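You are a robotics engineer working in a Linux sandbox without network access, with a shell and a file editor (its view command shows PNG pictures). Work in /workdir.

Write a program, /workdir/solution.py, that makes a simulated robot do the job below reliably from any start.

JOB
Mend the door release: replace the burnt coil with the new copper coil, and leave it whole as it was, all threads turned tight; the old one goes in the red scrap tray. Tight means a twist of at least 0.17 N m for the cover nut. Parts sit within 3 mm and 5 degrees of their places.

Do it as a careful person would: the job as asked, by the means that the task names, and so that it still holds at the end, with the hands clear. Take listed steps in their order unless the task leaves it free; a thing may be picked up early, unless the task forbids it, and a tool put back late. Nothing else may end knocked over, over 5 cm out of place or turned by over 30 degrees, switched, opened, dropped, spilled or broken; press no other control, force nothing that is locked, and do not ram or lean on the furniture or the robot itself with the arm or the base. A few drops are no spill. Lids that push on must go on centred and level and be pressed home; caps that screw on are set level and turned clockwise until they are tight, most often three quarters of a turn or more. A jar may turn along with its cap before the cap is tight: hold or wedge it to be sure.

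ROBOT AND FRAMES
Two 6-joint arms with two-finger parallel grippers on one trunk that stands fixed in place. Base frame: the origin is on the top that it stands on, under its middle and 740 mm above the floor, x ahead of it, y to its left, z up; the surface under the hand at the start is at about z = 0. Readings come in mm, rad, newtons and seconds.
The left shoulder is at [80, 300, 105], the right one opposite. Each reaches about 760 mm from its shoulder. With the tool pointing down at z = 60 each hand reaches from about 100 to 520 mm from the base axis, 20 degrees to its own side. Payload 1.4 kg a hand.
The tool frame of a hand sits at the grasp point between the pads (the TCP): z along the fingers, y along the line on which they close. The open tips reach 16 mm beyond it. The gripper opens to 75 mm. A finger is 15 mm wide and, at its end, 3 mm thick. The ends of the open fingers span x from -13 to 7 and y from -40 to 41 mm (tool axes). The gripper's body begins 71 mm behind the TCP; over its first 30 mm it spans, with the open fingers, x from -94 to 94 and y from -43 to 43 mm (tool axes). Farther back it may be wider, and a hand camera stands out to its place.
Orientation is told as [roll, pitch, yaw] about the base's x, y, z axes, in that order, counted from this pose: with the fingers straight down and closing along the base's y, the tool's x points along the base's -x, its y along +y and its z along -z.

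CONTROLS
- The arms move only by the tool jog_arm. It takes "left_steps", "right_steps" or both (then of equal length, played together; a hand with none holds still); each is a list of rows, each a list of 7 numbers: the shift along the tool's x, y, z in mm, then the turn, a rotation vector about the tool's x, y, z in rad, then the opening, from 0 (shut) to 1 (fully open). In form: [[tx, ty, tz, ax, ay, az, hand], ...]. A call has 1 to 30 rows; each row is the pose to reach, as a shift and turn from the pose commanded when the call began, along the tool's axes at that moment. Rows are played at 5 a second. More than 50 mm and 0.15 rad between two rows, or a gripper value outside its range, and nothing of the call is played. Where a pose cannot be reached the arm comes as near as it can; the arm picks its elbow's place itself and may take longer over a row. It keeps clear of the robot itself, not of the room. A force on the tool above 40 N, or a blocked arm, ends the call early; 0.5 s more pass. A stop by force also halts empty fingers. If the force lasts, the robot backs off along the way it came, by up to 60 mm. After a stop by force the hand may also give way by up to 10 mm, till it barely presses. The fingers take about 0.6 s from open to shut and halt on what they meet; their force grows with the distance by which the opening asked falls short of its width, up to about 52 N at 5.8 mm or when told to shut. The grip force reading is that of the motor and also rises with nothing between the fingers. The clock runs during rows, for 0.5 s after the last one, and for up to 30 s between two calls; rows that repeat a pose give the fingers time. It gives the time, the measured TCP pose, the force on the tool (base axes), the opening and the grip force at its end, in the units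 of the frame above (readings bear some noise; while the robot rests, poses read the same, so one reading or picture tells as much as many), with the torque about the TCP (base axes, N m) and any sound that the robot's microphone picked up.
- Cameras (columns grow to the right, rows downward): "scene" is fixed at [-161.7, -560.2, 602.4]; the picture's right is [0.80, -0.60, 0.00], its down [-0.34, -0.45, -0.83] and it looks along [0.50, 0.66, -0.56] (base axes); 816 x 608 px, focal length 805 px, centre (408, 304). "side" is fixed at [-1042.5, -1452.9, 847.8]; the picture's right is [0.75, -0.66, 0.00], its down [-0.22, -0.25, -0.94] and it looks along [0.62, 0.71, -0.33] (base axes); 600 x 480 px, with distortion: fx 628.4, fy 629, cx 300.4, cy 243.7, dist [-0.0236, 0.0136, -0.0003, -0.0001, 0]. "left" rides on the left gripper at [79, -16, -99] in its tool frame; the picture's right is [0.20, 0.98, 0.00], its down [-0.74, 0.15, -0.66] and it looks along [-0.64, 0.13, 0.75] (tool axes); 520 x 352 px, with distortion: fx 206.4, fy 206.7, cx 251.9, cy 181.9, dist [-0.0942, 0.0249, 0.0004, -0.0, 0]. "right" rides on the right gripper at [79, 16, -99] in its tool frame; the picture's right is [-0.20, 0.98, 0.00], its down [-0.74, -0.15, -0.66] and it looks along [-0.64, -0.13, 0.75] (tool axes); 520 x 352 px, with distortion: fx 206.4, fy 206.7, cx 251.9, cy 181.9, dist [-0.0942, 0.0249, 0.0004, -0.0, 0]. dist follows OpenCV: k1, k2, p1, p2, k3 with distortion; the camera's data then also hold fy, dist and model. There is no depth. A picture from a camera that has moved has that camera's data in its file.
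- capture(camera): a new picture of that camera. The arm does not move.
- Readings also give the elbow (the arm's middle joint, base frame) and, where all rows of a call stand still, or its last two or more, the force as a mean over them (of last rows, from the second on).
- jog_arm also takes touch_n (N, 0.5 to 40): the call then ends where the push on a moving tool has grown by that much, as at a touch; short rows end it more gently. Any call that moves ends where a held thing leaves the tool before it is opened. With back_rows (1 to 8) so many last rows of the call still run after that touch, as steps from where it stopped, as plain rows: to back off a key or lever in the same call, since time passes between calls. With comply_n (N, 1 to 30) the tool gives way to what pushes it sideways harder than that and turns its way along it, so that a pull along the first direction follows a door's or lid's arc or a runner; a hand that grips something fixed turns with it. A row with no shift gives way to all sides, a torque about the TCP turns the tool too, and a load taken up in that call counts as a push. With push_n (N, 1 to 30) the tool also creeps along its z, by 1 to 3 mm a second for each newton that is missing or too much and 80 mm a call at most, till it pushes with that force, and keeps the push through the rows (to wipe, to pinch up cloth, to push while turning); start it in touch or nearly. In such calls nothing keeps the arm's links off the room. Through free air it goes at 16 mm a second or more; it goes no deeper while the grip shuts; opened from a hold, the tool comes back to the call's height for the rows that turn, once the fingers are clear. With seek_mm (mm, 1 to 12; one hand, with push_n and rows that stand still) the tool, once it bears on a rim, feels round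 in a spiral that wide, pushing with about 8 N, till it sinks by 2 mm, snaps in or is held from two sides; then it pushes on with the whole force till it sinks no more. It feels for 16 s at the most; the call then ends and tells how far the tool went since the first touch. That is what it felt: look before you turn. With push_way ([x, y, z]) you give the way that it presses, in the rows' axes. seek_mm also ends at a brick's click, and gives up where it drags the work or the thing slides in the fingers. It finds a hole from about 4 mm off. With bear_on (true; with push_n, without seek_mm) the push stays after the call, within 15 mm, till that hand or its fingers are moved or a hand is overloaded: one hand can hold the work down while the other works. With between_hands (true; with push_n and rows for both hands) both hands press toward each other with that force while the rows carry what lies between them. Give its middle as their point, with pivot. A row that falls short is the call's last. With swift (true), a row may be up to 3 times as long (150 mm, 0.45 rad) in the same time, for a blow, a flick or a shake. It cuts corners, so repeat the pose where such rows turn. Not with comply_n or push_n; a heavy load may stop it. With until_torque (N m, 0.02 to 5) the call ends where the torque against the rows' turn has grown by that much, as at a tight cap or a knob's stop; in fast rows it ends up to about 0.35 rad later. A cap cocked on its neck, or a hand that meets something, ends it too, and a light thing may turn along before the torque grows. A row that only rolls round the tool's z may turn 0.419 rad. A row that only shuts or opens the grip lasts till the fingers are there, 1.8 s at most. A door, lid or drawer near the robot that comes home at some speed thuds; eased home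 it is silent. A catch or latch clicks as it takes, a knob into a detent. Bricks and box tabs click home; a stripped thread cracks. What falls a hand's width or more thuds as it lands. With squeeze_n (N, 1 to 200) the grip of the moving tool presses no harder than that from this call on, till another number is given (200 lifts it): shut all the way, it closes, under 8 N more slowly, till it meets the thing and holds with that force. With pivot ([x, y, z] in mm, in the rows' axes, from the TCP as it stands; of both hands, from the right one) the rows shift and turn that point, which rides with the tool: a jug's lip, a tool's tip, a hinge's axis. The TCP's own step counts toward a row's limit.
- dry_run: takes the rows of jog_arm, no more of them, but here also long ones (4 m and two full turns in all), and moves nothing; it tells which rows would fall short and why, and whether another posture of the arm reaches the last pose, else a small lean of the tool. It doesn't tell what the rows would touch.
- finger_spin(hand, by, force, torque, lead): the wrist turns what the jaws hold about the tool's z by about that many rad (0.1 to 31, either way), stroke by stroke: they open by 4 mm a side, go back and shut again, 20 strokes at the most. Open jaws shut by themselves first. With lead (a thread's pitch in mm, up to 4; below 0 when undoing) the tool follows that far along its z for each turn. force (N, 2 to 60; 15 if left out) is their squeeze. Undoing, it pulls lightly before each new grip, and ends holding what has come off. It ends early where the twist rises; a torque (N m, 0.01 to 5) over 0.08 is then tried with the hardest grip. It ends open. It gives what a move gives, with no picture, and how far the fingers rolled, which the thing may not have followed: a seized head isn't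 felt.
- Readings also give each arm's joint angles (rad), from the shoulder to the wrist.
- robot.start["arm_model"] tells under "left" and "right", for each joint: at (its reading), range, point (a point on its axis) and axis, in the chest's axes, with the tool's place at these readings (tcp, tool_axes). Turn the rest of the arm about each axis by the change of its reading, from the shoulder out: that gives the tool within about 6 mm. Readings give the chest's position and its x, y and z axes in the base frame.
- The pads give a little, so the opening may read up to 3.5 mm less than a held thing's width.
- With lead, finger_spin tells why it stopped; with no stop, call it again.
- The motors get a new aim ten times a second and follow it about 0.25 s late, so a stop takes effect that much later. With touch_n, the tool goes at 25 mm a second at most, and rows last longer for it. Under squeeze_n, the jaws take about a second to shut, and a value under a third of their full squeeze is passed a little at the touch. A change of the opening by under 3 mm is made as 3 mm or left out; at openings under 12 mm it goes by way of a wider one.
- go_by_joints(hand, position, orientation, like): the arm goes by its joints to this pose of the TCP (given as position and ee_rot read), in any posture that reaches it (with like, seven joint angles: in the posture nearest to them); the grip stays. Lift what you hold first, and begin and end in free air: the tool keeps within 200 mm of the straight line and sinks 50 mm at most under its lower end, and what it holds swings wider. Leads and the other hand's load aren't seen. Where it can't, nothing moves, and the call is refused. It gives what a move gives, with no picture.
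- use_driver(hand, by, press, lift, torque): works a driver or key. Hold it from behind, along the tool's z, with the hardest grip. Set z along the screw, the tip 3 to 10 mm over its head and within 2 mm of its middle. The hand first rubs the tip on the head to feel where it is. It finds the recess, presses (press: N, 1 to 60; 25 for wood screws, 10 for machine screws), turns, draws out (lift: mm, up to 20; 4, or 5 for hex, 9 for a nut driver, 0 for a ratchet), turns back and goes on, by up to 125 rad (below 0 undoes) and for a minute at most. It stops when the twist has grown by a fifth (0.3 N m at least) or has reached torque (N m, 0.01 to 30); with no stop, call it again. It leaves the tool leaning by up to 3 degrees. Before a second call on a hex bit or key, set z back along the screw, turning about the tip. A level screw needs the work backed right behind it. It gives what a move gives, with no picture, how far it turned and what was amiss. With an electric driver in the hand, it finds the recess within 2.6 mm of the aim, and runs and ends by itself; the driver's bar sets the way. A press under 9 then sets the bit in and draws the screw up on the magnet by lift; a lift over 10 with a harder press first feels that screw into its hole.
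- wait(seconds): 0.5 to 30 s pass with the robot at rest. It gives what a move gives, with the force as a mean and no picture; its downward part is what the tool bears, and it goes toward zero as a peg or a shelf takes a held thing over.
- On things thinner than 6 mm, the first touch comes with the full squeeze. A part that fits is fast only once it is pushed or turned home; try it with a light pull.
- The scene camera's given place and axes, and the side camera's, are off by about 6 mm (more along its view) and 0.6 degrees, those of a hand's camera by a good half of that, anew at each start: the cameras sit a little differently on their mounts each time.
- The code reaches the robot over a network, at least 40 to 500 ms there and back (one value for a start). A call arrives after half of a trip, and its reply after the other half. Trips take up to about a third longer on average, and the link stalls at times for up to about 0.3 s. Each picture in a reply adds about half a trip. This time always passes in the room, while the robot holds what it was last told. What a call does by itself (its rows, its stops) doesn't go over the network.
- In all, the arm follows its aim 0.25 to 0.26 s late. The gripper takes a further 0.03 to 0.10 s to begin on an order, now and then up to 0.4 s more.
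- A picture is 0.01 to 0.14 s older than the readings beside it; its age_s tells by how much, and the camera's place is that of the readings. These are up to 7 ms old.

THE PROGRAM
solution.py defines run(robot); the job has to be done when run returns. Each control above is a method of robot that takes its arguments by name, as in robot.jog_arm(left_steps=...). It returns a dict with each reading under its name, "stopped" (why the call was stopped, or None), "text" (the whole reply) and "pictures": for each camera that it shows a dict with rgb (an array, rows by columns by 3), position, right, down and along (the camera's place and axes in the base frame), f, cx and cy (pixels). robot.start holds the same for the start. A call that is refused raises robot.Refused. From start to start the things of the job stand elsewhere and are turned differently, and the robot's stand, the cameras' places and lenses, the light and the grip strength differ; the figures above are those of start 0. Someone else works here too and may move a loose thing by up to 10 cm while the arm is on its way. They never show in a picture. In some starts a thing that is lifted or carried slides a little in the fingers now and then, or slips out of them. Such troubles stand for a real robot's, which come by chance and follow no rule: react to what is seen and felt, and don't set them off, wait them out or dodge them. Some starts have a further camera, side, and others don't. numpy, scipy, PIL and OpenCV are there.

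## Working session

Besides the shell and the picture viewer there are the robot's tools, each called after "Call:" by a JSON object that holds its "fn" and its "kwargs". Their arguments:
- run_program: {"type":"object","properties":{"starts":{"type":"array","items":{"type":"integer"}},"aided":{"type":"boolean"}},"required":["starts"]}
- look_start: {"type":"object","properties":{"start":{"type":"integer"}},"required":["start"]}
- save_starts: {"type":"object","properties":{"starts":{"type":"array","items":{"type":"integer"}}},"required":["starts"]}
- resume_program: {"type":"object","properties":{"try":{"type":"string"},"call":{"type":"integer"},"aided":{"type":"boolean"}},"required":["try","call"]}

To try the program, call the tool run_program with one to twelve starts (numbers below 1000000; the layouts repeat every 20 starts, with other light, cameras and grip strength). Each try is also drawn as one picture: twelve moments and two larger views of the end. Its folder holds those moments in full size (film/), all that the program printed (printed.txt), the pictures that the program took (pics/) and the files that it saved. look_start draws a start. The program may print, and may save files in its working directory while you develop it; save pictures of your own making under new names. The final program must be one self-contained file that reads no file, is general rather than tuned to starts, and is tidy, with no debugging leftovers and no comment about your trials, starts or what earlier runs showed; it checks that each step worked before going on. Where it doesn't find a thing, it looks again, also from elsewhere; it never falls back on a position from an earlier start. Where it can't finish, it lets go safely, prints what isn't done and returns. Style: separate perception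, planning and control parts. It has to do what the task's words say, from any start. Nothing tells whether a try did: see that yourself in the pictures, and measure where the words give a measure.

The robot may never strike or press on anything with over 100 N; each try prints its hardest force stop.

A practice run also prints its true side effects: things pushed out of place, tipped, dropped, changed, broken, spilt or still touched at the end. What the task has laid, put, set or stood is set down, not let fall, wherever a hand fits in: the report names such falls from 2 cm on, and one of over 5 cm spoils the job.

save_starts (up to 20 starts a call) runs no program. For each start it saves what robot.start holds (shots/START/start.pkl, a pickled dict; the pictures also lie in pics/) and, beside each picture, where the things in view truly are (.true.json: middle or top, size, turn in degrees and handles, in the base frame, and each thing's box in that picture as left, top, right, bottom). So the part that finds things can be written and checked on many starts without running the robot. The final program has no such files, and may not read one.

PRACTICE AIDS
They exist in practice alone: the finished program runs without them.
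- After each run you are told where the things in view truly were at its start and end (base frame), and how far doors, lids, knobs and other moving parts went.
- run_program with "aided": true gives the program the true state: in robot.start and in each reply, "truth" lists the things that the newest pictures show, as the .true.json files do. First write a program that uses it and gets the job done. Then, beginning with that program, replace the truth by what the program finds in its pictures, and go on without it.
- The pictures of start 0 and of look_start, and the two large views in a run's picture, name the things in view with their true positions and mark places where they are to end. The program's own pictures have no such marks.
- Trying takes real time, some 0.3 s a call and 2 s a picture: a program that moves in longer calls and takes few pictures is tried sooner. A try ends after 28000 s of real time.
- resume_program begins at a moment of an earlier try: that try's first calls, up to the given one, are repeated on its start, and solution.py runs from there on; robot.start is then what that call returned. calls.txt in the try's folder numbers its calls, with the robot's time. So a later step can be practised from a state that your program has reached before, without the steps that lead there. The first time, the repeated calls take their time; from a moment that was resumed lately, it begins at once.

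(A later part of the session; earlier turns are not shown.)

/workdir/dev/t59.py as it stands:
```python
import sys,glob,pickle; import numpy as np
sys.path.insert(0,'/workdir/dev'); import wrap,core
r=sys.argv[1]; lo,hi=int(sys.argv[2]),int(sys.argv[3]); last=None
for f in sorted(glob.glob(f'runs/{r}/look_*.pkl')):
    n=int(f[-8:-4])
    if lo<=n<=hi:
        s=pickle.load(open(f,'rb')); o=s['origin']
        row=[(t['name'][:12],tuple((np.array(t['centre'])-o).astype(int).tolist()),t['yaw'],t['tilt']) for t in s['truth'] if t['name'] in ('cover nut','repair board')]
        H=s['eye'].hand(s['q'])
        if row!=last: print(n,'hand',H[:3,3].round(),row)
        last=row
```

```bash
cd /workdir; cat src/5_control.py; dev/inc.sh 037
```

```text
# ------------------------------------------------------------------------------------------------
# Control
# ------------------------------------------------------------------------------------------------

class Arm:
    """One arm: it follows poses on the bench, leading each joint by what its friction holds back."""

    FRICTION = np.array([[6, 22, 18, 19, 17, 15], [-7, -28, -21, -23, -19, -17]]) / 1000
    SPREAD = np.array([0.01, 0.02, 0.02, 0.018, 0.018, 0.035])
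    SLACK = 0.4
    LEAST_TRAVEL = np.array([0.012, 0.02, 0.02, 0.02, 0.02, 0.02])

    def __init__(self, robot, side):
        start = robot.start
        self.robot, self.side = robot, side
        self.chain = Chain(start['arm_model'][side], np.array(start['chest position']))
        self._read(start)
        self.command, self.jaws = self.reading, self.opening
        self.lead, self.local_lead, self.approached = self.FRICTION.copy(), None, np.inf
        shot = start['pictures'][side]
        camera = pose(shot['position'],
                      nearest_rotation(np.transpose([shot['right'], shot['down'], shot['along']])))
        self.eye = Eye(self.chain, inverse(self.reading) @ camera, self.q)
        self.held, self.grasp, self.resting, self.adrift = None, 0.0, False, False

    @property
    def pose(self):
        return self.eye.hand(self.q)

    @property
    def has_dropped(self):
        return self.held is not None and self.jaws == 0 and self.opening < self.grasp - 3

    @property
    def shoulder(self):
        return transform(inverse(self.eye.bench), self.chain.points[0])

    def azimuth(self, frame):
        offset = frame[:3, 3] - self.shoulder
        return np.arctan2(offset[1], offset[0])

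    def solve(self, frame, q=None):
        return self.chain.solve(self.eye.bench @ frame, q, self.eye.offset + self.eye.play)

    def backed(self, frame, distance):
        """A pose drawn back upward; empty fingers keep to their planes, to pass what is between."""
        way = UP if self.held else UP - frame[2, 1] * frame[:3, 1]
        return level(*distance * way / np.linalg.norm(way)) @ frame

    def capture(self):
        return Picture(self.robot.capture(camera=self.side)['pictures'][self.side])

    def anchor(self):
        """Commands the pose where the arm is, as a stop or a row that falls short shifts its aim."""
        self.command, self.adrift = self.reading, False
        try:
            self._read(self.robot.go_by_joints(hand=self.side, **self.posture))
        except self.robot.Refused:
            self.adrift = True

    def follow(self, frames, jaws=None):
        """Moves through hand poses in free air and rests at the last."""
        self._track(self._joint_path(frames), self.lead, 0.2, jaws)

    def line(self, goal):
        self.follow(between(self, self.pose, goal, 10)[1:])

    def work(self, frames, **options):
        """Moves through hand poses while in contact. Returns whether a torque stopped it."""
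        return self._track(self._joint_path(frames), self.lead, 0.0, **options)

    def approach(self, goal, point):
        """Comes down to `goal` with every joint moving; repeated there, it gets more exact.

        `point` is the point of the hand frame that is to be exact if the hand has to lean.
        """
        end = self.solve(goal, self.q)
        miss = transform(goal, point) - transform(self.eye.hand(end), point)
        goal = level(*miss) @ goal
        end = self.solve(goal, end)
        start = self.backed(goal, 15)
        back = self.solve(start, end) - end
        jacobian = self.chain.forward(end)[1]
        offsetting = np.array([1, 0, 0, 0, -np.sign(jacobian[:3, 0] @ jacobian[:3, 4]), 1])
        back = np.sign(back + 0.008 * offsetting) * np.maximum(np.abs(back), self.LEAST_TRAVEL)
        back = np.clip(end + back, *self.chain.limits(self.eye.offset)) - end
        if np.abs(end - self.approached).max() > 0.15:
            self.local_lead = self.lead.copy()
        self.approached = end
        path = self._joint_path(between(self, self.pose, start, 10)[1:-1])
        self._track(path + [end + back * share for share in (1, 1, 0.7, 0.4, 0.15, 0)],
                    self.local_lead, 0.5)

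    def press(self, depth):
        """Goes on straight down from an approach, with the joints' lead as it stands."""
        lead = self.chain.solve(self.command, self.q, slack=self.SLACK) - self.q
        lead = np.clip(lead, self.FRICTION[1] - self.SPREAD, self.FRICTION[0] + self.SPREAD)
        path = self._joint_path(between(self, self.pose, raised(self.pose, -depth), 3)[1:])
        self._play([q + lead for q in path + [path[-1]] * 2], self.jaws)

    def rub(self, centre, radius):
        """Spirals out from a pose and back to it, so that a part that bears on a rim finds its way."""
        radii = np.r_[np.linspace(0.3, 1, 12), np.ones(12), 0.5, 0] * radius
        self.work([level(r * np.cos(0.7 * k), r * np.sin(0.7 * k)) @ centre
                   for k, r in enumerate(radii)])

    def set_jaws(self, opening, squeeze=None):
        """Lets the arm stop pressing, then moves the fingers."""
        options = {} if squeeze is None else {'squeeze_n': squeeze}
        self._play([self.q] * 4, [self.jaws] + [opening] * 3, **options)

    def let_go(self):
        self.held = None
        self.set_jaws(min(self.opening + JAW_ROOM, 75))

    def _joint_path(self, frames):
        path = [self.q]
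        for frame in frames:
            path.append(self.solve(frame, path[-1]))
        return path[1:]

    def _track(self, path, lead, gain, jaws=None, **options):
        """Follows joint readings with a `lead` for each way, which it corrects by the final miss."""
        last, run, commands = self.q.copy(), np.zeros(6), []
        for q in path:
            change = np.where(np.abs(q - last) > 0.002, q - last, 0)
            last, run = last + change, np.where(change * run < 0, 0, run) + change
            commands.append(q + np.select([run > 0, run < 0], lead))
        stopped = self._play(commands + [commands[-1]] * 2, self.jaws if jaws is None else jaws,
                             **options)
        miss = np.clip(path[-1] - self.q, -0.02, 0.02)
        lead += gain * miss * np.array([run > 0.009, run < -0.009])
        np.clip(lead, self.FRICTION - self.SPREAD, self.FRICTION + self.SPREAD, out=lead)
        return stopped

    def _play(self, commands, jaws, **options):
        """Sends joint aims as rows. Returns whether a torque stopped them."""
        if self.adrift:
            self.anchor()
        steps, last = [], self.chain.solve(self.command, self.q, slack=self.SLACK)
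        for q, opening in zip(commands, np.broadcast_to(jaws, len(commands))):
            steps += [(frame, opening) for frame in self._rows(last, q)]
            last = q
        while steps:
            rows = []
            for frame, opening in steps[:30]:
                motion = untwist(inverse(self.command) @ frame)
                if np.linalg.norm(motion[3:]) > 2.6:
                    break
                rows.append([*(motion * np.tile(TOOL_SIGNS, 2)).tolist(), float(opening) / 75])
            reply = self.robot.jog_arm(**{self.side + '_steps': rows}, **options)
            (self.command, self.jaws), steps = steps[len(rows) - 1], steps[len(rows):]
            self._read(reply)
            if self._interrupted(reply):
                return True
        return False

    def _rows(self, start, end):
        """Hand poses that lead the joints evenly from `start` to `end`, each within a row's limits."""
        for count in itertools.count(1):
            frames = [self.chain.forward(q)[0] for q in np.linspace(start, end, count + 1)]
            motions = [untwist(inverse(a) @ b) for a, b in zip(frames, frames[1:])]
            if (np.linalg.norm(np.reshape(motions, (-1, 2, 3)), axis=2) < (45, 0.147)).all():
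                return frames[1:]

    def _interrupted(self, reply):
        stopped, fell_short = reply['stopped'] or '', 'out of reach' in reply['text']
        if 'torque grew' in stopped:
            self.command = self.reading
            return True
        if stopped or fell_short:
            self.anchor()
        if self.has_dropped:
            raise Setback(f'the {self.held.name} slipped out of the {self.side} hand')
        if stopped or fell_short:
            raise Setback(stopped or f'the {self.side} arm fell short of a pose')
        return False

    def _read(self, reply):
        position, angles, joints = (reply[f'{self.side}_{name}']
                                    for name in ('position', 'ee_rot', 'joint angles'))
        self.posture = {'position': position, 'orientation': angles, 'like': joints}
        roll, pitch, yaw = (rotation(turn) for turn in np.diag(angles))
        self.reading = pose(position, yaw @ pitch @ roll)
        self.opening = reply[self.side + '_grip_width']
        self.q = self.chain.solve(self.reading, np.array(joints)[self.chain.joints], slack=self.SLACK)


== 037_start227: 0@0 1@7 2@14 3@16 4@16 5@124 6@234 7@252 8@270 9@291 10@320 11@344 12@407 13@508 14@614 
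[92] < travel RAISED the cover nut slipped out of the right hand
[201] < travel RAISED the cover nut slipped out of the right hand
[357] < travel RAISED the cover slipped out of the left hand
== 037_start236: 0@0 1@7 2@14 3@16 4@16 5@101 6@207 7@223 8@243 9@262 10@307 11@331 
[178] < travel RAISED the cover nut slipped out of the right hand
[340] < travel RAISED the cover slipped out of the left hand
[370] < find RAISED the cover is nowhere to be seen
== 037_start301: 0@0 1@7 2@14 3@16 4@16 5@130 6@238 7@254 8@272 9@341 10@404 11@467 12@491 13@593 14@900 
[94] < travel RAISED the cover nut slipped out of the left hand
[207] < travel RAISED the cover nut slipped out of the left hand
[280] < travel RAISED the burnt coil slipped out of the right hand
[353] < travel RAISED the new coil slipped out of the left hand
[415] < travel RAISED the retainer bar slipped out of the left hand
[596] < pick RAISED the cover nut is not where it was
[610] < approach RAISED the left arm fell short of a pose
[616] < settle RAISED the cover nut is not where it was
[667] < start_nut RAISED the nut has not caught its thread
[759] < insert RAISED the cover nut does not go in
== 037_start302: 0@0 1@7 2@14 3@16 4@16 5@95 6@179 7@198 8@216 9@271 10@296 11@360 12@666 
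[87] < travel RAISED the cover nut slipped out of the left hand
[223] < travel RAISED the burnt coil slipped out of the left hand
[305] < travel RAISED the retainer bar slipped out of the left hand
[369] < travel RAISED the cover slipped out of the left hand
[399] LOOK FAILED (-30.4 220.6 132.9)(0.0 -0.0 -0.3)
[413] < settle RAISED the cover is not where it was
[427] < approach RAISED the left arm fell short of a pose
[433] < approach RAISED the left arm fell short of a pose
[441] < pick RAISED the cover had to be drawn clear
[454] < approach RAISED the left arm fell short of a pose
[462] < pick RAISED the cover had to be drawn clear
[475] < approach RAISED the left arm fell short of a pose
[485] < pick RAISED the cover had to be drawn clear
[525] REFUSED go_by_joints it found no way there; nothing moved
[526] REFUSED go_by_joints it found no way there; nothing moved
[709] < travel RAISED the cover nut slipped out of the left hand
[751] < travel RAISED the left arm fell short of a pose
[754] < travel RAISED the left arm fell short of a pose
[757] < travel RAISED the left arm fell short of a pose
[760] < travel RAISED the left arm fell short of a pose
[763] < travel RAISED the left arm fell short of a pose
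[766] < travel RAISED the left arm fell short of a pose
[769] < travel RAISED the left arm fell short of a pose
[772] < travel RAISED the left arm fell short of a pose
[775] < travel RAISED the left arm fell short of a pose
[778] < travel RAISED the left arm fell short of a pose
[781] < travel RAISED the left arm fell short of a pose
[784] < travel RAISED the left arm fell short of a pose
[787] < travel RAISED the left arm fell short of a pose
[790] < travel RAISED the left arm fell short of a pose
[793] < travel RAISED the left arm fell short of a pose
[796] < travel RAISED the left arm fell short of a pose
[799] < travel RAISED the left arm fell short of a pose
[802] < travel RAISED the left arm fell short of a pose
[805] < travel RAISED the left arm fell short of a pose
[808] < travel RAISED the left arm fell short of a pose
[811] < travel RAISED the left arm fell short of a pose
[814] < travel RAISED the left arm fell short of a pose
== 037_start304: 0@0 1@7 2@14 3@16 4@16 5@101 6@204 7@220 8@236 9@261 10@304 11@365 12@387 13@544 14@645 
[178] < travel RAISED the cover nut slipped out of the left hand
[313] < travel RAISED the retainer bar slipped out of the left hand
[396] < travel RAISED the cover nut slipped out of the left hand
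== 037_start305: 0@0 1@7 2@14 3@16 4@16 5@103 6@219 7@238 8@256 9@277 10@322 11@369 12@399 
[190] < travel RAISED the cover nut slipped out of the left hand
[333] < travel RAISED the retainer bar slipped out of the left hand
[402] < pick RAISED the cover nut is not where it was
[438] LOOK FAILED (-29.8 -217.5 134.3)(0.4 0.0 -0.0)
[446] LOOK FAILED (0.5 102.7 69.5)(0.2 0.1 57.7)
[453] LOOK FAILED (3.9 109.5 69.3)(0.1 0.0 57.9)
[462] < find RAISED the cover nut is not where it was
[469] LOOK FAILED (0.6 106.7 69.2)(0.0 0.0 57.0)
[476] LOOK FAILED (-1.6 101.9 70.2)(0.1 -0.1 57.4)
[489] LOOK FAILED (-41.0 107.7 81.0)(4.6 6.3 54.3)
[492] LOOK FAILED (3.7 100.0 133.6)(-0.3 -0.7 -0.1)
[497] < survey RAISED the cover nut is not where it was
[531] LOOK FAILED (-31.2 -220.6 133.9)(0.2 0.2 -0.2)
[588] < find RAISED the cover nut is nowhere to be seen
== 037_start309: 0@0 1@7 2@14 3@16 4@16 5@106 6@190 7@225 8@258 9@276 10@325 11@367 12@498 13@605 14@747 
[199] < travel RAISED the cover slipped out of the right hand
[234] < travel RAISED the retainer bar slipped out of the right hand
[335] < travel RAISED the retainer bar slipped out of the right hand
[378] < travel RAISED the cover slipped out of the right hand
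[454] < insert RAISED the cover has slid in the fingers
[614] < travel RAISED the cover nut slipped out of the right hand
== 037_start310: 0@0 1@7 2@14 3@16 4@16 5@103 6@189 7@225 8@257 9@356 10@539 11@565 
[199] < travel RAISED the cover slipped out of the left hand
[232] < travel RAISED the retainer bar slipped out of the left hand
[264] < travel RAISED the burnt coil slipped out of the left hand
[268] < find RAISED the retainer bar is not where it was
[384] < travel RAISED the new coil slipped out of the left hand
[401] < pick RAISED the jaws do not have the new coil squarely
[414] < settle RAISED the new coil is not where it was
[451] < pick RAISED the jaws do not have the new coil squarely
[464] < settle RAISED the new coil is not where it was
[575] < travel RAISED injected
[584] LOOK FAILED (22.8 39.0 89.8)(-12.4 -6.6 -90.4)
[588] < pick RAISED the cover is not where it was
[593] < seek_fallen RAISED the cover nut is not where it was
[625] < find RAISED the cover is nowhere to be seen
== 037_start312: 0@0 1@7 2@14 3@16 4@16 5@99 6@183 7@199 8@230 9@279 10@306 11@329 12@406 13@535 14@633 
[206] < travel RAISED the retainer bar slipped out of the right hand
[237] < travel RAISED the burnt coil slipped out of the right hand
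[340] < travel RAISED the cover slipped out of the right hand
[415] < travel RAISED the cover nut slipped out of the left hand
== 037_start313: 0@0 1@7 2@14 3@16 4@16 5@101 6@208 7@233 8@253 9@275 10@390 11@413 
[183] < travel RAISED the cover nut slipped out of the right hand
[216] < travel RAISED injected
[225] < put_down RAISED the cover is not where it was
[289] < travel RAISED the new coil slipped out of the right hand
[392] < pick RAISED the retainer bar is not where it was
[415] < pick RAISED the cover is not where it was
[424] REFUSED go_by_joints it found no way there; nothing moved
[425] REFUSED go_by_joints it found no way there; nothing moved
[426] REFUSED go_by_joints it found no way there; nothing moved
[427] REFUSED go_by_joints it found no way there; nothing moved
[428] REFUSED go_by_joints it found no way there; nothing moved
[429] REFUSED go_by_joints it found no way there; nothing moved
[430] REFUSED go_by_joints it found no way there; nothing moved
[431] REFUSED go_by_joints it found no way there; nothing moved
[432] REFUSED go_by_joints it found no way there; nothing moved
[433] REFUSED go_by_joints it found no way there; nothing moved
[434] REFUSED go_by_joints it found no way there; nothing moved
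[435] REFUSED go_by_joints it found no way there; nothing moved
[436] REFUSED go_by_joints it found no way there; nothing moved
[437] REFUSED go_by_joints it found no way there; nothing moved
[438] REFUSED go_by_joints it found no way there; nothing moved
[439] REFUSED go_by_joints it found no way there; nothing moved
[440] REFUSED go_by_joints it found no way there; nothing moved
[441] REFUSED go_by_joints it found no way there; nothing moved
[442] REFUSED go_by_joints it found no way there; nothing moved
[443] REFUSED go_by_joints it found no way there; nothing moved
[444] REFUSED go_by_joints it found no way there; nothing moved
[445] REFUSED go_by_joints it found no way there; nothing moved
== 037_start317: 0@0 1@7 2@14 3@16 4@21 5@105 6@189 7@206 8@222 9@340 10@363 11@443 12@467 13@569 14@672 
[234] < travel RAISED the burnt coil slipped out of the right hand
[249] < settle RAISED the burnt coil is not where it was
[304] < travel RAISED the burnt coil slipped out of the right hand
[309] < find RAISED the retainer bar is not where it was
[374] < travel RAISED the retainer bar slipped out of the left hand
[392] < pick RAISED the retainer bar had to be drawn clear
== 037_start318: 0@0 1@7 2@14 3@16 4@16 5@101 6@185 7@202 8@220 9@317 10@382 11@404 12@428 13@562 14@719 
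[232] < travel RAISED the burnt coil slipped out of the right hand
[253] < travel RAISED the burnt coil slipped out of the left hand
[327] < travel RAISED the new coil slipped out of the left hand
[439] < travel RAISED the cover nut slipped out of the left hand
[573] < travel RAISED the cover nut slipped out of the left hand
```

```bash
cd /workdir; cat src/4_planning.py
```

```text
# ------------------------------------------------------------------------------------------------
# Planning
# ------------------------------------------------------------------------------------------------

JAW_ROOM, TIGHT_JAW_ROOM = 21.0, 10.0
MOST_STRAIN, HEMMED_IN, DRAG = 5.0, 9.0, 30.0
WORK_ZONE = (level(y=-30), np.array([36.0, 94.0]))
LOOKOUTS = ((-30, 220), (70, 220), (-30, 0), (70, 0), (-30, -220), (70, -220))
LEAFLET_FOOT, LEAFLET_SLOPE = BOARD_X[1] + 10, 2.0
ROBOT_FEET = ((0, 0, 50), (60, 300, 45), (60, -300, 45))
# The camera and the fingers' root in the hand frame, and how near each may come to the arm's base.
HAND_BULK, BASE_ROOM = ((-95, 0, 65), (20, 0, 40)), (102, 160)


class Chain:
    """The kinematics of one arm, from the robot's frame to the hand frame."""

    MARGIN, LEAST_ELBOW = 0.03, 0.55

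    def __init__(self, model, chest):
        self.joints = [i for i, (low, high) in enumerate(model['range']) if high > low]
        self.home, limits, points, axes = (np.array(model[key], float)[self.joints]
                                           for key in ('at', 'range', 'point', 'axis'))
        self.low, self.high = limits[:, 0] + self.MARGIN, limits[:, 1] - self.MARGIN
        self.low[2] = self.LEAST_ELBOW
        self.points, self.axes = points + chest, axes / np.linalg.norm(axes, axis=1)[:, None]
        self.end = pose(np.add(model['tcp'], chest),
                        nearest_rotation(np.transpose(model['tool_axes']) * TOOL_SIGNS))

    def forward(self, q):
        """The hand's pose and its Jacobian."""
        turned, shifted, axes, points = np.eye(3), np.zeros(3), [], []
        for axis, point, angle in zip(self.axes, self.points, q - self.home):
            axes.append(turned @ axis)
            points.append(turned @ point + shifted)
            turned = turned @ rotation(axis * angle)
            shifted = points[-1] - turned @ point
        hand = pose(shifted, turned) @ self.end
        return hand, np.vstack([np.cross(axes, hand[:3, 3] - points).T, np.transpose(axes)])

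    def azimuth(self, position):
        return np.arctan2(position[1] - self.points[0, 1], position[0] - self.points[0, 0])

    def limits(self, offset):
        """The range of readings within which joints that are off by `offset` stay free."""
        return self.low - np.minimum(offset, 0), self.high - np.maximum(offset, 0)

    def solve(self, goal, q=None, offset=0.0, slack=0.0):
        """Joint readings for a pose. At a joint's end the hand keeps its position and leans."""
        if q is None:
            q, azimuth = self.home.copy(), self.azimuth(goal[:3, 3])
            q[0], q[5] = self.axes[0, 2] * azimuth, self.axes[5, 2] * wrap(heading(goal) - azimuth)
        low, high = self.limits(offset) + np.array([[-slack], [slack]])
        scale = np.repeat([1.0, 10.0], 3)
        q = np.clip(q, low, high)
        for _ in range(30):
            hand, jacobian = self.forward(q + offset)
            error = scale * np.r_[goal[:3, 3] - hand[:3, 3],
                                  rotation_vector(goal[:3, :3] @ hand[:3, :3].T)]
            free = np.ones(6, bool)
            while True:
                step = np.linalg.lstsq(jacobian * scale[:, None] * free, error, 1e-9)[0]
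                blocked = free & (((q >= high) & (step > 0)) | ((q <= low) & (step < 0)))
                if not blocked.any():
                    break
                free &= ~blocked
            size = np.abs(step).max()
            q = np.clip(q + step * min(1, 0.3 / (size + 1e-12)), low, high)
            if size < 1e-4:
                break
        return q


def envelope(opening, held=None):
    """Points on the underside of a hand and of the part that it holds, in the hand frame."""
    points = [np.c_[grid(spaced(-110, 94, 25), spaced(-50, 50, 25)), np.full(50, 71.0)]]
    for height in spaced(0, 80, 8):
        xs, outer = spaced(-7, 6 + 1.15 * height, 9), opening / 2 + 3 + 0.3 * height
        section = grid(xs, (-outer, -opening / 2, opening / 2, outer))
        points.append(np.c_[section, np.full(len(section), height - 16)])
    if held is not None:
        points.append(transform(held.pose, held.outline))
    return np.vstack(points)


class Terrain:
    """The heights of all that a hand has to keep above."""

    def __init__(self, world, arm, *besides):
        shapes = [(np.eye(4), [solid.corners for solid in world.bench])]
        for part in world.standing(*besides) + world.astray(*besides):
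            into = inverse(level(*part.pose[:2, 3], 0, heading(part.pose)))
            shapes.append((into, [transform(into @ part.pose, solid.corners) for solid in part.solids]))
        self.blocks = [(into, np.array([corners.min(0) for corners in bodies]),
                        np.array([corners.max(0) for corners in bodies])) for into, bodies in shapes]
        feet = np.array(ROBOT_FEET, float)
        self.blocks.append((arm.eye.bench, feet - feet[:, 2:],
                            np.c_[feet[:, :2] + feet[:, 2:], np.full(len(feet), 130)]))

    def tops(self, points, aside):
        """For each point, the height of every block that comes within `aside` of it, else -inf."""
        columns = []
        for into, low, high in self.blocks:
            local = transform(into, points)[:, None, :2]
            over = ((local > low[:, :2] - aside) & (local < high[:, :2] + aside)).all(2)
            columns.append(np.where(over, high[:, 2], -np.inf))
        return np.hstack(columns)

    def perches(self, places):
        """The places above these at which something could lie on top of something else."""
        return [[*place[:2], height] for place, tops in zip(places, self.tops(places, 25))
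                for height in np.unique(12 * np.round((tops - 8) / 12) + 8)
                if BOARD_TOP < height < STUD_TOP]

    def intrusion(self, points, aside, above):
        """How far the points have to rise to keep these gaps to everything."""
        leaflet = (points[:, 0] + aside - LEAFLET_FOOT) * LEAFLET_SLOPE
        return (np.maximum(self.tops(points, aside).max(1) + above, leaflet) - points[:, 2]).max()


def between(arm, start, goal, step):
    """Hand poses on a straight line, turning the way round that the wrist can."""
    ends = []
    for frame in (start, goal):
        yaw = heading(frame)
        lean = rotation_vector(rotation([0, 0, -yaw]) @ frame[:3, :3])
        ends.append(np.r_[frame[:3, 3], lean, wrap(yaw - arm.azimuth(frame))])
    change = ends[1] - ends[0]
    count = int(max(np.linalg.norm(change[:3]) / step, np.linalg.norm(change[3:]) / 0.125,
                    abs(wrap(heading(goal) - heading(start))) / 0.125)) + 1
    frames = []
    for values in np.linspace(*ends, count + 1):
        yaw = arm.azimuth(level(*values[:3])) + values[6]
        frames.append(pose(values[:3], rotation([0, 0, yaw]) @ rotation(values[3:6])))
    return frames


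def plan_route(world, arm, goal, opening):
    """Poses that draw the hand clear and take it, no higher than needed, to just short of `goal`.

    They leave room for the jaws at all widths from their present one to `opening`.
    """
    terrain, widths = Terrain(world, arm), spaced(*sorted((arm.opening, opening)), 30)
    points = np.vstack([envelope(width, arm.held) for width in widths])

    def shortfall(frame):
        return max(0, terrain.intrusion(transform(frame, points), 13, 14))

    start, goal = (arm.backed(frame, min(shortfall(frame), 45)) for frame in (arm.pose, goal))
    frames = between(arm, start, goal, 22)
    heights = np.array([frame[2, 3] for frame in frames])
    needed = heights + [shortfall(frame) for frame in frames]
    apart = np.abs(np.subtract.outer(*[np.arange(len(frames))] * 2))
    floor = (needed - 18 * np.maximum(apart - 1, 0)).max(1)
    floor[[0, -1]] = np.maximum(needed[[0, -1]], floor[[0, -1]] - 12)
    frames = [raised(frame, height) for frame, height in zip(frames, floor - heights)]
    return between(arm, arm.pose, start, 10)[1:] + between(arm, start, frames[0], 10)[1:] + frames


def strain(arm, frame):
    """How awkward a pose is for an arm: about the degrees and mm by which it falls short."""
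    q = arm.solve(frame)
    error = untwist(inverse(frame) @ arm.eye.hand(q))
    low, high = arm.chain.limits(arm.eye.offset)
    near_end = np.maximum(0, 1 - np.minimum(q - low, high - q) / [0.1, 0.1, 0.3, 0.15, 0.1, 0.1])
    to_base = transform(arm.chain.forward(q)[0], HAND_BULK) - arm.chain.points[0]
    cramped = max(0, *(BASE_ROOM - np.linalg.norm(to_base, axis=1)))
    return (np.linalg.norm(error[:3]) + np.degrees(np.linalg.norm(error[3:]))
            + near_end @ [1, 1, 3, 0.5, 1, 4] + 0.1 * abs(q[5]) + cramped / 4)


def grips(part):
    """The hand poses, in its own frame, in which a part has to be held to be fitted."""
    return [level(z=part.grip, yaw=yaw)
            for yaw in np.arange(0, 2 * np.pi - 0.01, np.pi / (6 if part.is_round else 1))]


def rescue_grips(part, frame):
    """The hand poses, in its own frame, in which a part can be taken up however it lies."""
    up = frame[2, :3]
    if part.is_round:
        angles = np.arctan2(up[1], up[0]) + np.arange(6) * np.pi / 6
        axes = np.c_[np.cos(angles), np.sin(angles), np.zeros(6)]
    else:
        axes = np.eye(3)[part.extent < 60]
    frames = []
    for y, share in itertools.product([*axes, *-axes], (0, -0.5, 0.5, -1, 1)):
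        if abs(y @ up) < 0.72:
            z = rotation(share * part.lean * y) @ (up - (y @ up) * y) / np.sqrt(1 - (y @ up) ** 2)
            frames.append(pose(part.middle + 13 * z, np.c_[np.cross(y, z), y, z]))
    return frames


def righting(part, held):
    """How to lean a hand that holds a part at this pose, to leave it as near upright as it can stay.

    Returns the lean, and a cost for what is then left to do and for how far the part tips.
    """
    options = []
    for face in part.faces(held[2, :3]):
        turn = aligning(held[:3, :3] @ face, UP)
        needed = np.linalg.norm(turn) + 1e-9
        lean = min(needed, part.lean + 0.28 * abs(turn[0]) / needed)
        scant = rotation(turn * max(lean - 0.2, 0) / needed) @ held[:3, :3]
        if np.allclose(part.falls_to(scant[2]), face, atol=0.1):
            options.append((pose(np.zeros(3), rotation(turn * lean / needed)),
                            8 * np.arccos(face[2]) + 4 * (needed - lean)))
    return min(options, key=lambda option: option[1])


def grip_choices(part, frame):
    """The grips on a part that lies at `frame`, each with a cost if it cannot be fitted from it."""
    choices = [(grip, 0.0) for grip in grips(part) if tilt(frame) < 0.6]
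    if part.place != 'mounted':
        choices += [(grip, MOST_STRAIN + 1 + tilt(grip) + tilt(frame @ grip)
                     + righting(part, inverse(grip))[1]) for grip in rescue_grips(part, frame)]
    return sorted(choices, key=lambda choice: choice[1])


def well_held(part):
    return (tilt(part.pose) < 0.07 and abs(part.pose[1, 1]) > 0.9 and abs(part.pose[0, 3]) < 7
            and abs(part.pose[2, 3] + part.grip) < 5)


def overlaps(points, frame, half):
    return (np.abs(transform(inverse(frame), points)[:, :2]) < half).all(1).any()


def in_the_way(part):
    """Whether a part lies on the release or hard by it."""
    return (part.place == 'loose' and part.seat is not None
            and overlaps(transform(part.pose, part.outline), WORK_ZONE[0], WORK_ZONE[1] + 15))


def crowding(world, arm, part, hand, opening):
    """A cost for the fingers' lack of room at a part; over HEMMED_IN, they would meet something."""
    terrain, points = Terrain(world, arm, part), transform(hand, envelope(opening))
    intrusions = np.array([terrain.intrusion(points, aside, 1.0) for aside in (10, 4, 0, -3)])
    return np.clip(intrusions / 3, 0, 1) @ [1, 2, 12, 20]


def grip_strain(world, arm, part, frame, grip, room=JAW_ROOM):
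    """The strain of holding a part that lies at `frame`, more if the fingers lack room."""
    hand = frame @ grip
    cost = strain(arm, hand)
    if (part.seat is not None and np.linalg.norm(frame[:3, 3] - part.seat[:3, 3]) < 8
            and tilt(hand) < 0.2):
        return cost + 0.3 * strain(arm, raised(hand, part.hover + 10))
    return cost + crowding(world, arm, part, hand, min(part.width(grip) + room, 75))


def plan_pick(world, arms, part, targets=()):
    """The best (strain, arm, grip, opening) for taking a part, on to one of `targets` if given."""
    best = (np.inf,)
    for (grip, extra), arm, room in itertools.product(grip_choices(part, part.pose), arms,
                                                      (JAW_ROOM, TIGHT_JAW_ROOM)):
        cost = extra + 0.4 * arm.resting + 3.5 * (room < JAW_ROOM)
        if cost < best[0]:
            cost += grip_strain(world, arm, part, part.pose, grip, room)
            cost += 3 * sum(np.allclose(hand[:3, :3], (part.pose @ grip)[:3, :3], atol=0.3)
                            for other, hand in part.failed_grips if other is arm)
            if targets and not extra:
                kept = level(z=part.grip) if part.is_round else grip
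                cost += min(grip_strain(world, arm, part, target, kept) for target in targets)
            if cost < best[0]:
                best = cost, arm, grip, min(part.width(grip) + room, 75)
    return best


def retaking_strain(world, takers, part, frame):
    """By how much the best grip on a part that lies at `frame` is worse than it could be."""
    choices, best = grip_choices(part, frame), np.inf
    for (grip, extra), arm in itertools.product(choices, takers):
        if extra < best:
            best = min(best, extra + grip_strain(world, arm, part, frame, grip))
    return best - choices[0][1]


def plan_parking(world, arm, part, takers=()):
    """A free place on the board near the hand for the held part, which `takers` can reach too."""
    here, grip = transform(arm.pose, part.centre)[:2], inverse(part.pose)
    lying = level(yaw=heading(arm.pose)) @ righting(part, part.pose)[0] @ part.pose
    lying = part.lowered(level(*-transform(lying, part.middle)) @ lying, BOARD_TOP)
    fallen = part.resting(lying, BOARD_TOP)
    board = np.transpose([BOARD_X, BOARD_Y]) + [[8], [-8]]
    others = [(level(*other.centre, heading(other.pose)),
               (other.extent[:2] if tilt(other.pose) < 0.3 else other.extent.max()) / 2
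               + 26 * (other is world.coil) + 70 * (other.place == 'unknown'))
              for other in world.standing() + world.astray() if other.place != 'mounted']
    squaring = wrap(np.arange(4) * np.pi / 2 - np.arctan2(lying[1, 0], lying[0, 0]))
    turns = np.r_[np.arange(-3, 5) * np.pi / 4, squaring[np.abs(np.sin(4 * squaring)) > 0.2]]
    choices = [(np.linalg.norm(spot - here) / 120 + abs(turn) + 6 * (gap < 22), spot, turn, gap)
               for spot in grid(spaced(*BOARD_X, 12), spaced(*BOARD_Y, 12))
               for turn in turns for gap in (22, 8)]
    best, tried = (np.inf, None), set()
    for cost, spot, turn, gap in sorted(choices, key=lambda choice: choice[0]):
        if cost > best[0]:
            break
        placing, cell = level(*spot, 0, turn), (turn, *spot // (24 + 48 * (len(tried) > 300)))
        points = transform(placing @ lying, part.outline)
        if (cell in tried or ((points[:, :2] < board[0]) | (points[:, :2] > board[1])).any()
                or overlaps(points, WORK_ZONE[0], WORK_ZONE[1] + 22)
                or any(overlaps(points, zone, half + gap) for zone, half in others)):
            continue
        tried.add(cell)
        cost += grip_strain(world, arm, part, placing @ lying, grip)
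        if takers and cost < best[0]:
            cost += retaking_strain(world, takers, part, placing @ fallen)
        best = min(best, (cost, placing @ lying), key=lambda option: option[0])
    if best[1] is None:
        raise Unfinished(f'there is no room to put the {part.name} down')
    return best[1]


def plan_drag(world, arms, part):
    """An arm, its pose with the shut fingertips on top of a part, and the way to draw that clear."""
    terrain, points = Terrain(world, arms[0], part), transform(part.pose, part.outline)

    def hindrance(way):
        end = part.centre + DRAG * way
        off_board = not (BOARD_X[0] < end[0] < BOARD_X[1] and BOARD_Y[0] < end[1] < BOARD_Y[1])
        blocked = sum((terrain.tops(points + run * way, aside).max(1) > points[:, 2] + 1).mean()
                      for run in np.linspace(10, DRAG, 3) for aside in (0, 8, 16))
        return blocked + off_board + np.linalg.norm(end[:2] - [-60, part.centre[1]]) / 1000

    way = min((rotation([0, 0, yaw])[:, 0] for yaw in np.arange(12) * np.pi / 6), key=hindrance)
    top = part.centre + UP * (part.extent / 2 / (np.abs(part.pose[2, :3]) + 1e-9)).min()
    options = [(arm, level(*top - UP * FINGER[0, 0], yaw))
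               for arm in arms for yaw in np.arange(12) * np.pi / 6]
    arm, hand = min(options, key=lambda option: strain(*option) + crowding(world, option[0], part,
                                                                           option[1], 0))
    return arm, hand, way


def plan_turning(arms, nut):
    """The arm that can turn a nut farthest in one stroke, with the stroke's lowest and highest yaw."""
    options = []
    for arm in arms:
        position = nut.seat[:3, 3] + [0, 0, nut.grip + 6]
        yaws = arm.azimuth(level(*position)) + np.arange(-2.1, 2.11, 0.05)
        costs = np.array([strain(arm, level(*position, yaw)) for yaw in yaws])
        low = high = costs.argmin()
        limit = costs.min() + 1.5
        while low > 0 and costs[low - 1] < limit:
            low -= 1
        while high < len(yaws) - 1 and costs[high + 1] < limit:
            high += 1
        cost = costs[low:high + 1].mean() - (yaws[high] - yaws[low]) + 0.2 * arm.resting
        options.append((cost, arm, yaws[low], yaws[high]))
    return min(options, key=lambda option: option[0])[1:]


def plan_lookouts(part):
    """The spots above which to look for a part, nearest to where it was last seen first."""
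    if part.pose is None:
        return np.array(LOOKOUTS, float)
    last = part.centre[:2]
    return [last, *sorted(np.array(LOOKOUTS, float), key=lambda spot: np.linalg.norm(spot - last))]


def plan_view(arms, point, yaws=(0, -0.8, 0.8, -1.6, 1.6)):
    """An arm and a hand pose at `point` from which its camera looks down on the bench below."""
    options = [(arm, level(*point, yaw)) for arm in arms for yaw in yaws]
    return min(options, key=lambda option: strain(*option) + 3 * abs(heading(option[1]))
               + 0.03 * np.linalg.norm(option[0].shoulder[:2] - point[:2]))


def search_places(around, reach):
    """A grid of places near a spot, on the board and on the mat."""
    spots = grid(np.arange(BOARD_X[0] - 62, BOARD_X[1] + 30, 42),
                 np.arange(BOARD_Y[0] - 20, BOARD_Y[1] + 60, 42))
    spots = spots[np.linalg.norm(spots - around[:2], axis=1) < reach]
    on_board = ((spots > (BOARD_X[0], BOARD_Y[0])) & (spots < (BOARD_X[1], BOARD_Y[1]))).all(1)
    return np.c_[spots, np.where(on_board, BOARD_TOP, 0.0)]
```

```bash
cd /workdir; python3 dev/t59.py 037_start305 180 470 | cut -c1-220 | head -60; cat runs/037_start305/printed.txt | head -40; ls runs/037_start305 | grep -v look_ | head -40
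```

```text
185 hand [  0. -32.  87.] [('cover nut', (2, 103, 16), 62.0, 0), ('cover nut', (0, -32, 76), 165.0, 0), ('repair board', (20, -10, 8), -90.0, 0)]
194 hand [ -0. -31. 136.] [('cover nut', (2, 103, 16), 62.0, 0), ('cover nut', (0, -32, 76), 34.0, 0), ('repair board', (20, -10, 8), -90.0, 0)]
211 hand [  0. -31. 104.] [('cover nut', (2, 103, 16), 62.0, 0), ('cover nut', (2, -31, 90), 34.0, 0), ('repair board', (20, -10, 8), -90.0, 0)]
213 hand [ 80. -29.  60.] [('cover nut', (2, 103, 16), 62.0, 0), ('cover nut', (79, -30, 46), 34.0, 2), ('repair board', (20, -10, 8), -90.0, 0)]
216 hand [ 84. -27.  29.] [('cover nut', (2, 103, 16), 62.0, 0), ('cover nut', (83, -28, 16), 34.0, 2), ('repair board', (20, -10, 8), -90.0, 0)]
219 hand [ 82. -27.  49.] [('cover nut', (2, 103, 16), 62.0, 0), ('cover nut', (83, -27, 16), 34.0, 0), ('repair board', (20, -10, 8), -90.0, 0)]
322 hand [ 1. -1. 78.] [('cover nut', (4, 104, 10), 61.0, 0), ('cover nut', (83, -27, 16), 34.0, 0), ('repair board', (20, -10, 8), -90.0, 0)]
332 hand [-68.  -4.  43.] [('cover nut', (4, 104, 8), 61.0, 0), ('cover nut', (83, -27, 16), 34.0, 0), ('repair board', (20, -10, 9), -90.0, 0)]
337 hand [  1.   1. 135.] [('cover nut', (0, 105, 9), 46.0, 5), ('cover nut', (80, -25, 18), 34.0, 0), ('repair board', (17, -8, 10), -90.0, 0)]
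340 hand [-79. -24.  70.] [('cover nut', (5, 106, 9), 21.0, 5), ('cover nut', (84, -26, 19), 34.0, 0), ('repair board', (21, -8, 11), -90.0, 0)]
342 hand [-79. -25.  72.] [('cover nut', (3, 107, 9), 13.0, 6), ('cover nut', (83, -24, 19), 34.0, 0), ('repair board', (20, -7, 11), -90.0, 0)]
345 hand [-85. -32.  53.] [('cover nut', (6, 109, 9), -10.0, 6), ('cover nut', (85, -23, 19), 33.0, 0), ('repair board', (22, -5, 11), -90.0, 0)]
348 hand [-83. -30.  29.] [('cover nut', (12, 108, 9), -17.0, 5), ('cover nut', (89, -25, 19), 33.0, 0), ('repair board', (26, -6, 11), -91.0, 0)]
350 hand [-82. -28.  29.] [('cover nut', (13, 109, 9), -22.0, 5), ('cover nut', (89, -24, 19), 32.0, 0), ('repair board', (27, -6, 11), -91.0, 0)]
353 hand [-84. -29.  41.] [('cover nut', (10, 108, 9), -30.0, 5), ('cover nut', (87, -24, 19), 33.0, 0), ('repair board', (24, -6, 11), -91.0, 0)]
355 hand [  1.  -2. 107.] [('cover nut', (14, 108, 9), -36.0, 5), ('cover nut', (90, -25, 19), 32.0, 0), ('repair board', (27, -6, 11), -91.0, 0)]
358 hand [-0. -2. 94.] [('cover nut', (14, 110, 9), -42.0, 5), ('cover nut', (90, -22, 19), 32.0, 0), ('repair board', (27, -4, 11), -91.0, 0)]
360 hand [ 0. -2. 95.] [('cover nut', (13, 110, 9), -47.0, 5), ('cover nut', (89, -22, 19), 32.0, 0), ('repair board', (27, -4, 11), -91.0, 0)]
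362 hand [ 2. -3. 90.] [('cover nut', (15, 110, 9), -51.0, 5), ('cover nut', (91, -23, 19), 32.0, 0), ('repair board', (29, -4, 11), -91.0, 0)]
364 hand [-1. -1. 86.] [('cover nut', (13, 110, 9), -61.0, 5), ('cover nut', (89, -23, 19), 32.0, 0), ('repair board', (27, -4, 11), -91.0, 0)]
366 hand [-0.  0. 69.] [('cover nut', (11, 110, 9), -65.0, 6), ('cover nut', (88, -22, 19), 33.0, 0), ('repair board', (25, -4, 11), -91.0, 0)]
369 hand [-0. -2. 87.] [('cover nut', (16, 109, 9), -73.0, 5), ('cover nut', (91, -24, 19), 32.0, 0), ('repair board', (29, -5, 11), -92.0, 0)]
371 hand [-69. 149.  83.] [('cover nut', (15, 111, 9), -79.0, 5), ('cover nut', (91, -22, 19), 32.0, 0), ('repair board', (28, -3, 11), -91.0, 0)]
374 hand [-68. 151.  39.] [('cover nut', (12, 109, 9), -85.0, 5), ('cover nut', (88, -23, 19), 32.0, 0), ('repair board', (26, -5, 11), -91.0, 0)]
376 hand [-68. 150.  40.] [('cover nut', (13, 108, 9), -90.0, 5), ('cover nut', (89, -24, 19), 32.0, 0), ('repair board', (27, -5, 11), -91.0, 0)]
379 hand [-69. 151.  55.] [('cover nut', (11, 110, 9), -98.0, 6), ('cover nut', (88, -22, 19), 32.0, 0), ('repair board', (25, -3, 11), -91.0, 0)]
381 hand [ -1.  -1. 115.] [('cover nut', (15, 110, 9), -105.0, 5), ('cover nut', (90, -23, 19), 32.0, 0), ('repair board', (28, -4, 11), -91.0, 0)]
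384 hand [-1. -1. 77.] [('cover nut', (14, 112, 9), -111.0, 5), ('cover nut', (90, -21, 19), 32.0, 0), ('repair board', (28, -2, 11), -91.0, 0)]
386 hand [-0. -2. 81.] [('cover nut', (12, 111, 9), -116.0, 5), ('cover nut', (88, -21, 19), 32.0, 0), ('repair board', (26, -2, 11), -91.0, 0)]
388 hand [-0. -3. 82.] [('cover nut', (11, 112, 9), -121.0, 6), ('cover nut', (88, -20, 19), 32.0, 0), ('repair board', (25, -2, 11), -91.0, 0)]
390 hand [-0. -1. 82.] [('cover nut', (10, 112, 9), -126.0, 6), ('cover nut', (87, -20, 19), 32.0, 0), ('repair board', (25, -1, 11), -91.0, 0)]
392 hand [ 1. -2. 65.] [('cover nut', (10, 112, 9), -131.0, 5), ('cover nut', (87, -19, 19), 32.0, 0), ('repair board', (24, -1, 11), -91.0, 0)]
394 hand [-1.  2. 55.] [('cover nut', (11, 113, 9), -140.0, 5), ('cover nut', (87, -19, 19), 32.0, 0), ('repair board', (25, -1, 11), -91.0, 0)]
396 hand [-1.  0. 52.] [('cover nut', (8, 114, 9), -144.0, 6), ('cover nut', (85, -18, 19), 33.0, 0), ('repair board', (23, 1, 11), -91.0, 0)]
399 hand [ 1.  1. 92.] [('cover nut', (12, 116, 9), -152.0, 5), ('cover nut', (88, -16, 19), 32.0, 0), ('repair board', (26, 2, 11), -91.0, 0)]
402 hand [ -0. 102.  80.] [('cover nut', (8, 116, 9), -163.0, 5), ('cover nut', (85, -16, 19), 33.0, 0), ('repair board', (23, 2, 11), -91.0, 0)]
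405 hand [  1. 101. 136.] [('cover nut', (7, 117, 9), -173.0, 5), ('cover nut', (85, -15, 19), 33.0, 0), ('repair board', (22, 3, 11), -91.0, 0)]
407 hand [  0. 104.  83.] [('cover nut', (7, 120, 9), 171.0, 5), ('cover nut', (85, -11, 19), 33.0, 0), ('repair board', (23, 7, 11), -91.0, 0)]
409 hand [  0. 104.  69.] [('cover nut', (9, 121, 9), 163.0, 5), ('cover nut', (86, -11, 19), 32.0, 0), ('repair board', (24, 7, 11), -91.0, 0)]
411 hand [-32.  -1. 136.] [('cover nut', (9, 122, 9), 149.0, 5), ('cover nut', (86, -10, 19), 32.0, 0), ('repair board', (23, 8, 11), -91.0, 0)]
413 hand [-1. 98. 83.] [('cover nut', (3, 123, 9), 128.0, 5), ('cover nut', (82, -8, 19), 33.0, 0), ('repair board', (19, 10, 11), -90.0, 0)]
415 hand [-2. 98. 80.] [('cover nut', (1, 125, 9), 120.0, 6), ('cover nut', (80, -6, 19), 33.0, 0), ('repair board', (18, 11, 11), -90.0, 0)]
417 hand [-28. 218. 136.] [('cover nut', (2, 127, 9), 106.0, 6), ('cover nut', (80, -4, 19), 33.0, 0), ('repair board', (18, 13, 11), -90.0, 0)]
419 hand [ -5. 112.  69.] [('cover nut', (4, 130, 9), 93.0, 5), ('cover nut', (82, -2, 19), 33.0, 0), ('repair board', (20, 16, 11), -91.0, 0)]
421 hand [ -3. 114.  71.] [('cover nut', (7, 132, 9), 84.0, 5), ('cover nut', (84, -1, 19), 32.0, 0), ('repair board', (22, 17, 11), -91.0, 0)]
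423 hand [ 71.   1. 137.] [('cover nut', (8, 132, 9), 72.0, 5), ('cover nut', (84, -1, 19), 32.0, 0), ('repair board', (22, 17, 11), -91.0, 0)]
425 hand [ 5. 94. 91.] [('cover nut', (11, 135, 9), 57.0, 5), ('cover nut', (87, 2, 19), 32.0, 0), ('repair board', (25, 20, 11), -91.0, 0)]
428 hand [ 3. 93. 95.] [('cover nut', (7, 137, 9), 41.0, 6), ('cover nut', (84, 5, 19), 32.0, 0), ('repair board', (21, 23, 11), -91.0, 0)]
431 hand [ 70. 219. 135.] [('cover nut', (16, 141, 9), 15.0, 5), ('cover nut', (90, 7, 19), 31.0, 0), ('repair board', (28, 26, 11), -92.0, 0)]
433 hand [  3. 112.  75.] [('cover nut', (13, 142, 9), 3.0, 5), ('cover nut', (88, 8, 19), 32.0, 0), ('repair board', (26, 27, 11), -92.0, 0)]
435 hand [  5. 112.  69.] [('cover nut', (13, 143, 9), -6.0, 6), ('cover nut', (87, 10, 19), 32.0, 0), ('repair board', (26, 29, 11), -92.0, 0)]
438 hand [ -30. -218.  134.] [('cover nut', (16, 145, 9), -25.0, 5), ('cover nut', (89, 11, 19), 31.0, 0), ('repair board', (27, 31, 11), -92.0, 0)]
442 hand [ -1. 101. 134.] [('cover nut', (18, 146, 9), -39.0, 5), ('cover nut', (91, 12, 19), 31.0, 0), ('repair board', (29, 31, 11), -92.0, 0)]
444 hand [  1. 102.  83.] [('cover nut', (21, 147, 9), -58.0, 5), ('cover nut', (93, 12, 19), 30.0, 0), ('repair board', (32, 32, 11), -93.0, 0)]
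446 hand [  1. 103.  69.] [('cover nut', (20, 147, 9), -67.0, 5), ('cover nut', (92, 13, 19), 31.0, 0), ('repair board', (31, 33, 11), -93.0, 0)]
449 hand [  0. 102. 135.] [('cover nut', (20, 148, 9), -76.0, 5), ('cover nut', (92, 14, 19), 31.0, 0), ('repair board', (31, 34, 11), -93.0, 0)]
451 hand [  5. 109.  74.] [('cover nut', (24, 151, 9), -93.0, 5), ('cover nut', (95, 16, 19), 30.0, 0), ('repair board', (34, 37, 11), -93.0, 0)]
453 hand [  4. 110.  69.] [('cover nut', (25, 151, 9), -102.0, 5), ('cover nut', (95, 16, 19), 30.0, 0), ('repair board', (34, 37, 11), -93.0, 0)]
456 hand [  0. 101. 135.] [('cover nut', (24, 151, 9), -111.0, 5), ('cover nut', (95, 17, 19), 30.0, 0), ('repair board', (34, 37, 11), -93.0, 0)]
458 hand [  0. 102.  82.] [('cover nut', (19, 153, 9), -127.0, 5), ('cover nut', (91, 19, 19), 30.0, 0), ('repair board', (30, 39, 11), -93.0, 0)]
Trying again: the cover nut slipped out of the left hand.
Trying again: the retainer bar slipped out of the left hand.
Trying again: the cover nut is not where it was.
Trying again: the right hand does not make out the bench.
Trying again: the left hand does not make out the bench.
Trying again: the left hand does not make out the bench.
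Trying again: the cover nut is not where it was.
Trying again: the left hand does not make out the bench.
Trying again: the left hand does not make out the bench.
Trying again: the left hand does not make out the bench.
Trying again: the left hand does not make out the bench.
Trying again: the cover nut is not where it was.
Trying again: the right hand does not make out the bench.
STOPPED at step 12 screw a cover nut on tight the cover nut is nowhere to be seen
FAILED calls 590 looks 203 t 1948.3 real 4959
calls.txt
ck_00.pkl
ck_01.pkl
ck_02.pkl
ck_03.pkl
ck_04.pkl
ck_05.pkl
ck_06.pkl
ck_07.pkl
ck_08.pkl
ck_09.pkl
ck_10.pkl
ck_11.pkl
ck_12.pkl
ck_r0190.pkl
ck_r0333.pkl
ck_r0402.pkl
ck_r0438.pkl
ck_r0446.pkl
ck_r0453.pkl
ck_r0462.pkl
ck_r0469.pkl
ck_r0476.pkl
ck_r0489.pkl
ck_r0492.pkl
ck_r0497.pkl
ck_r0531.pkl
ck_r0588.pkl
film
film.png
pics
printed.txt
solution.py
trace.txt
track.pkl
```

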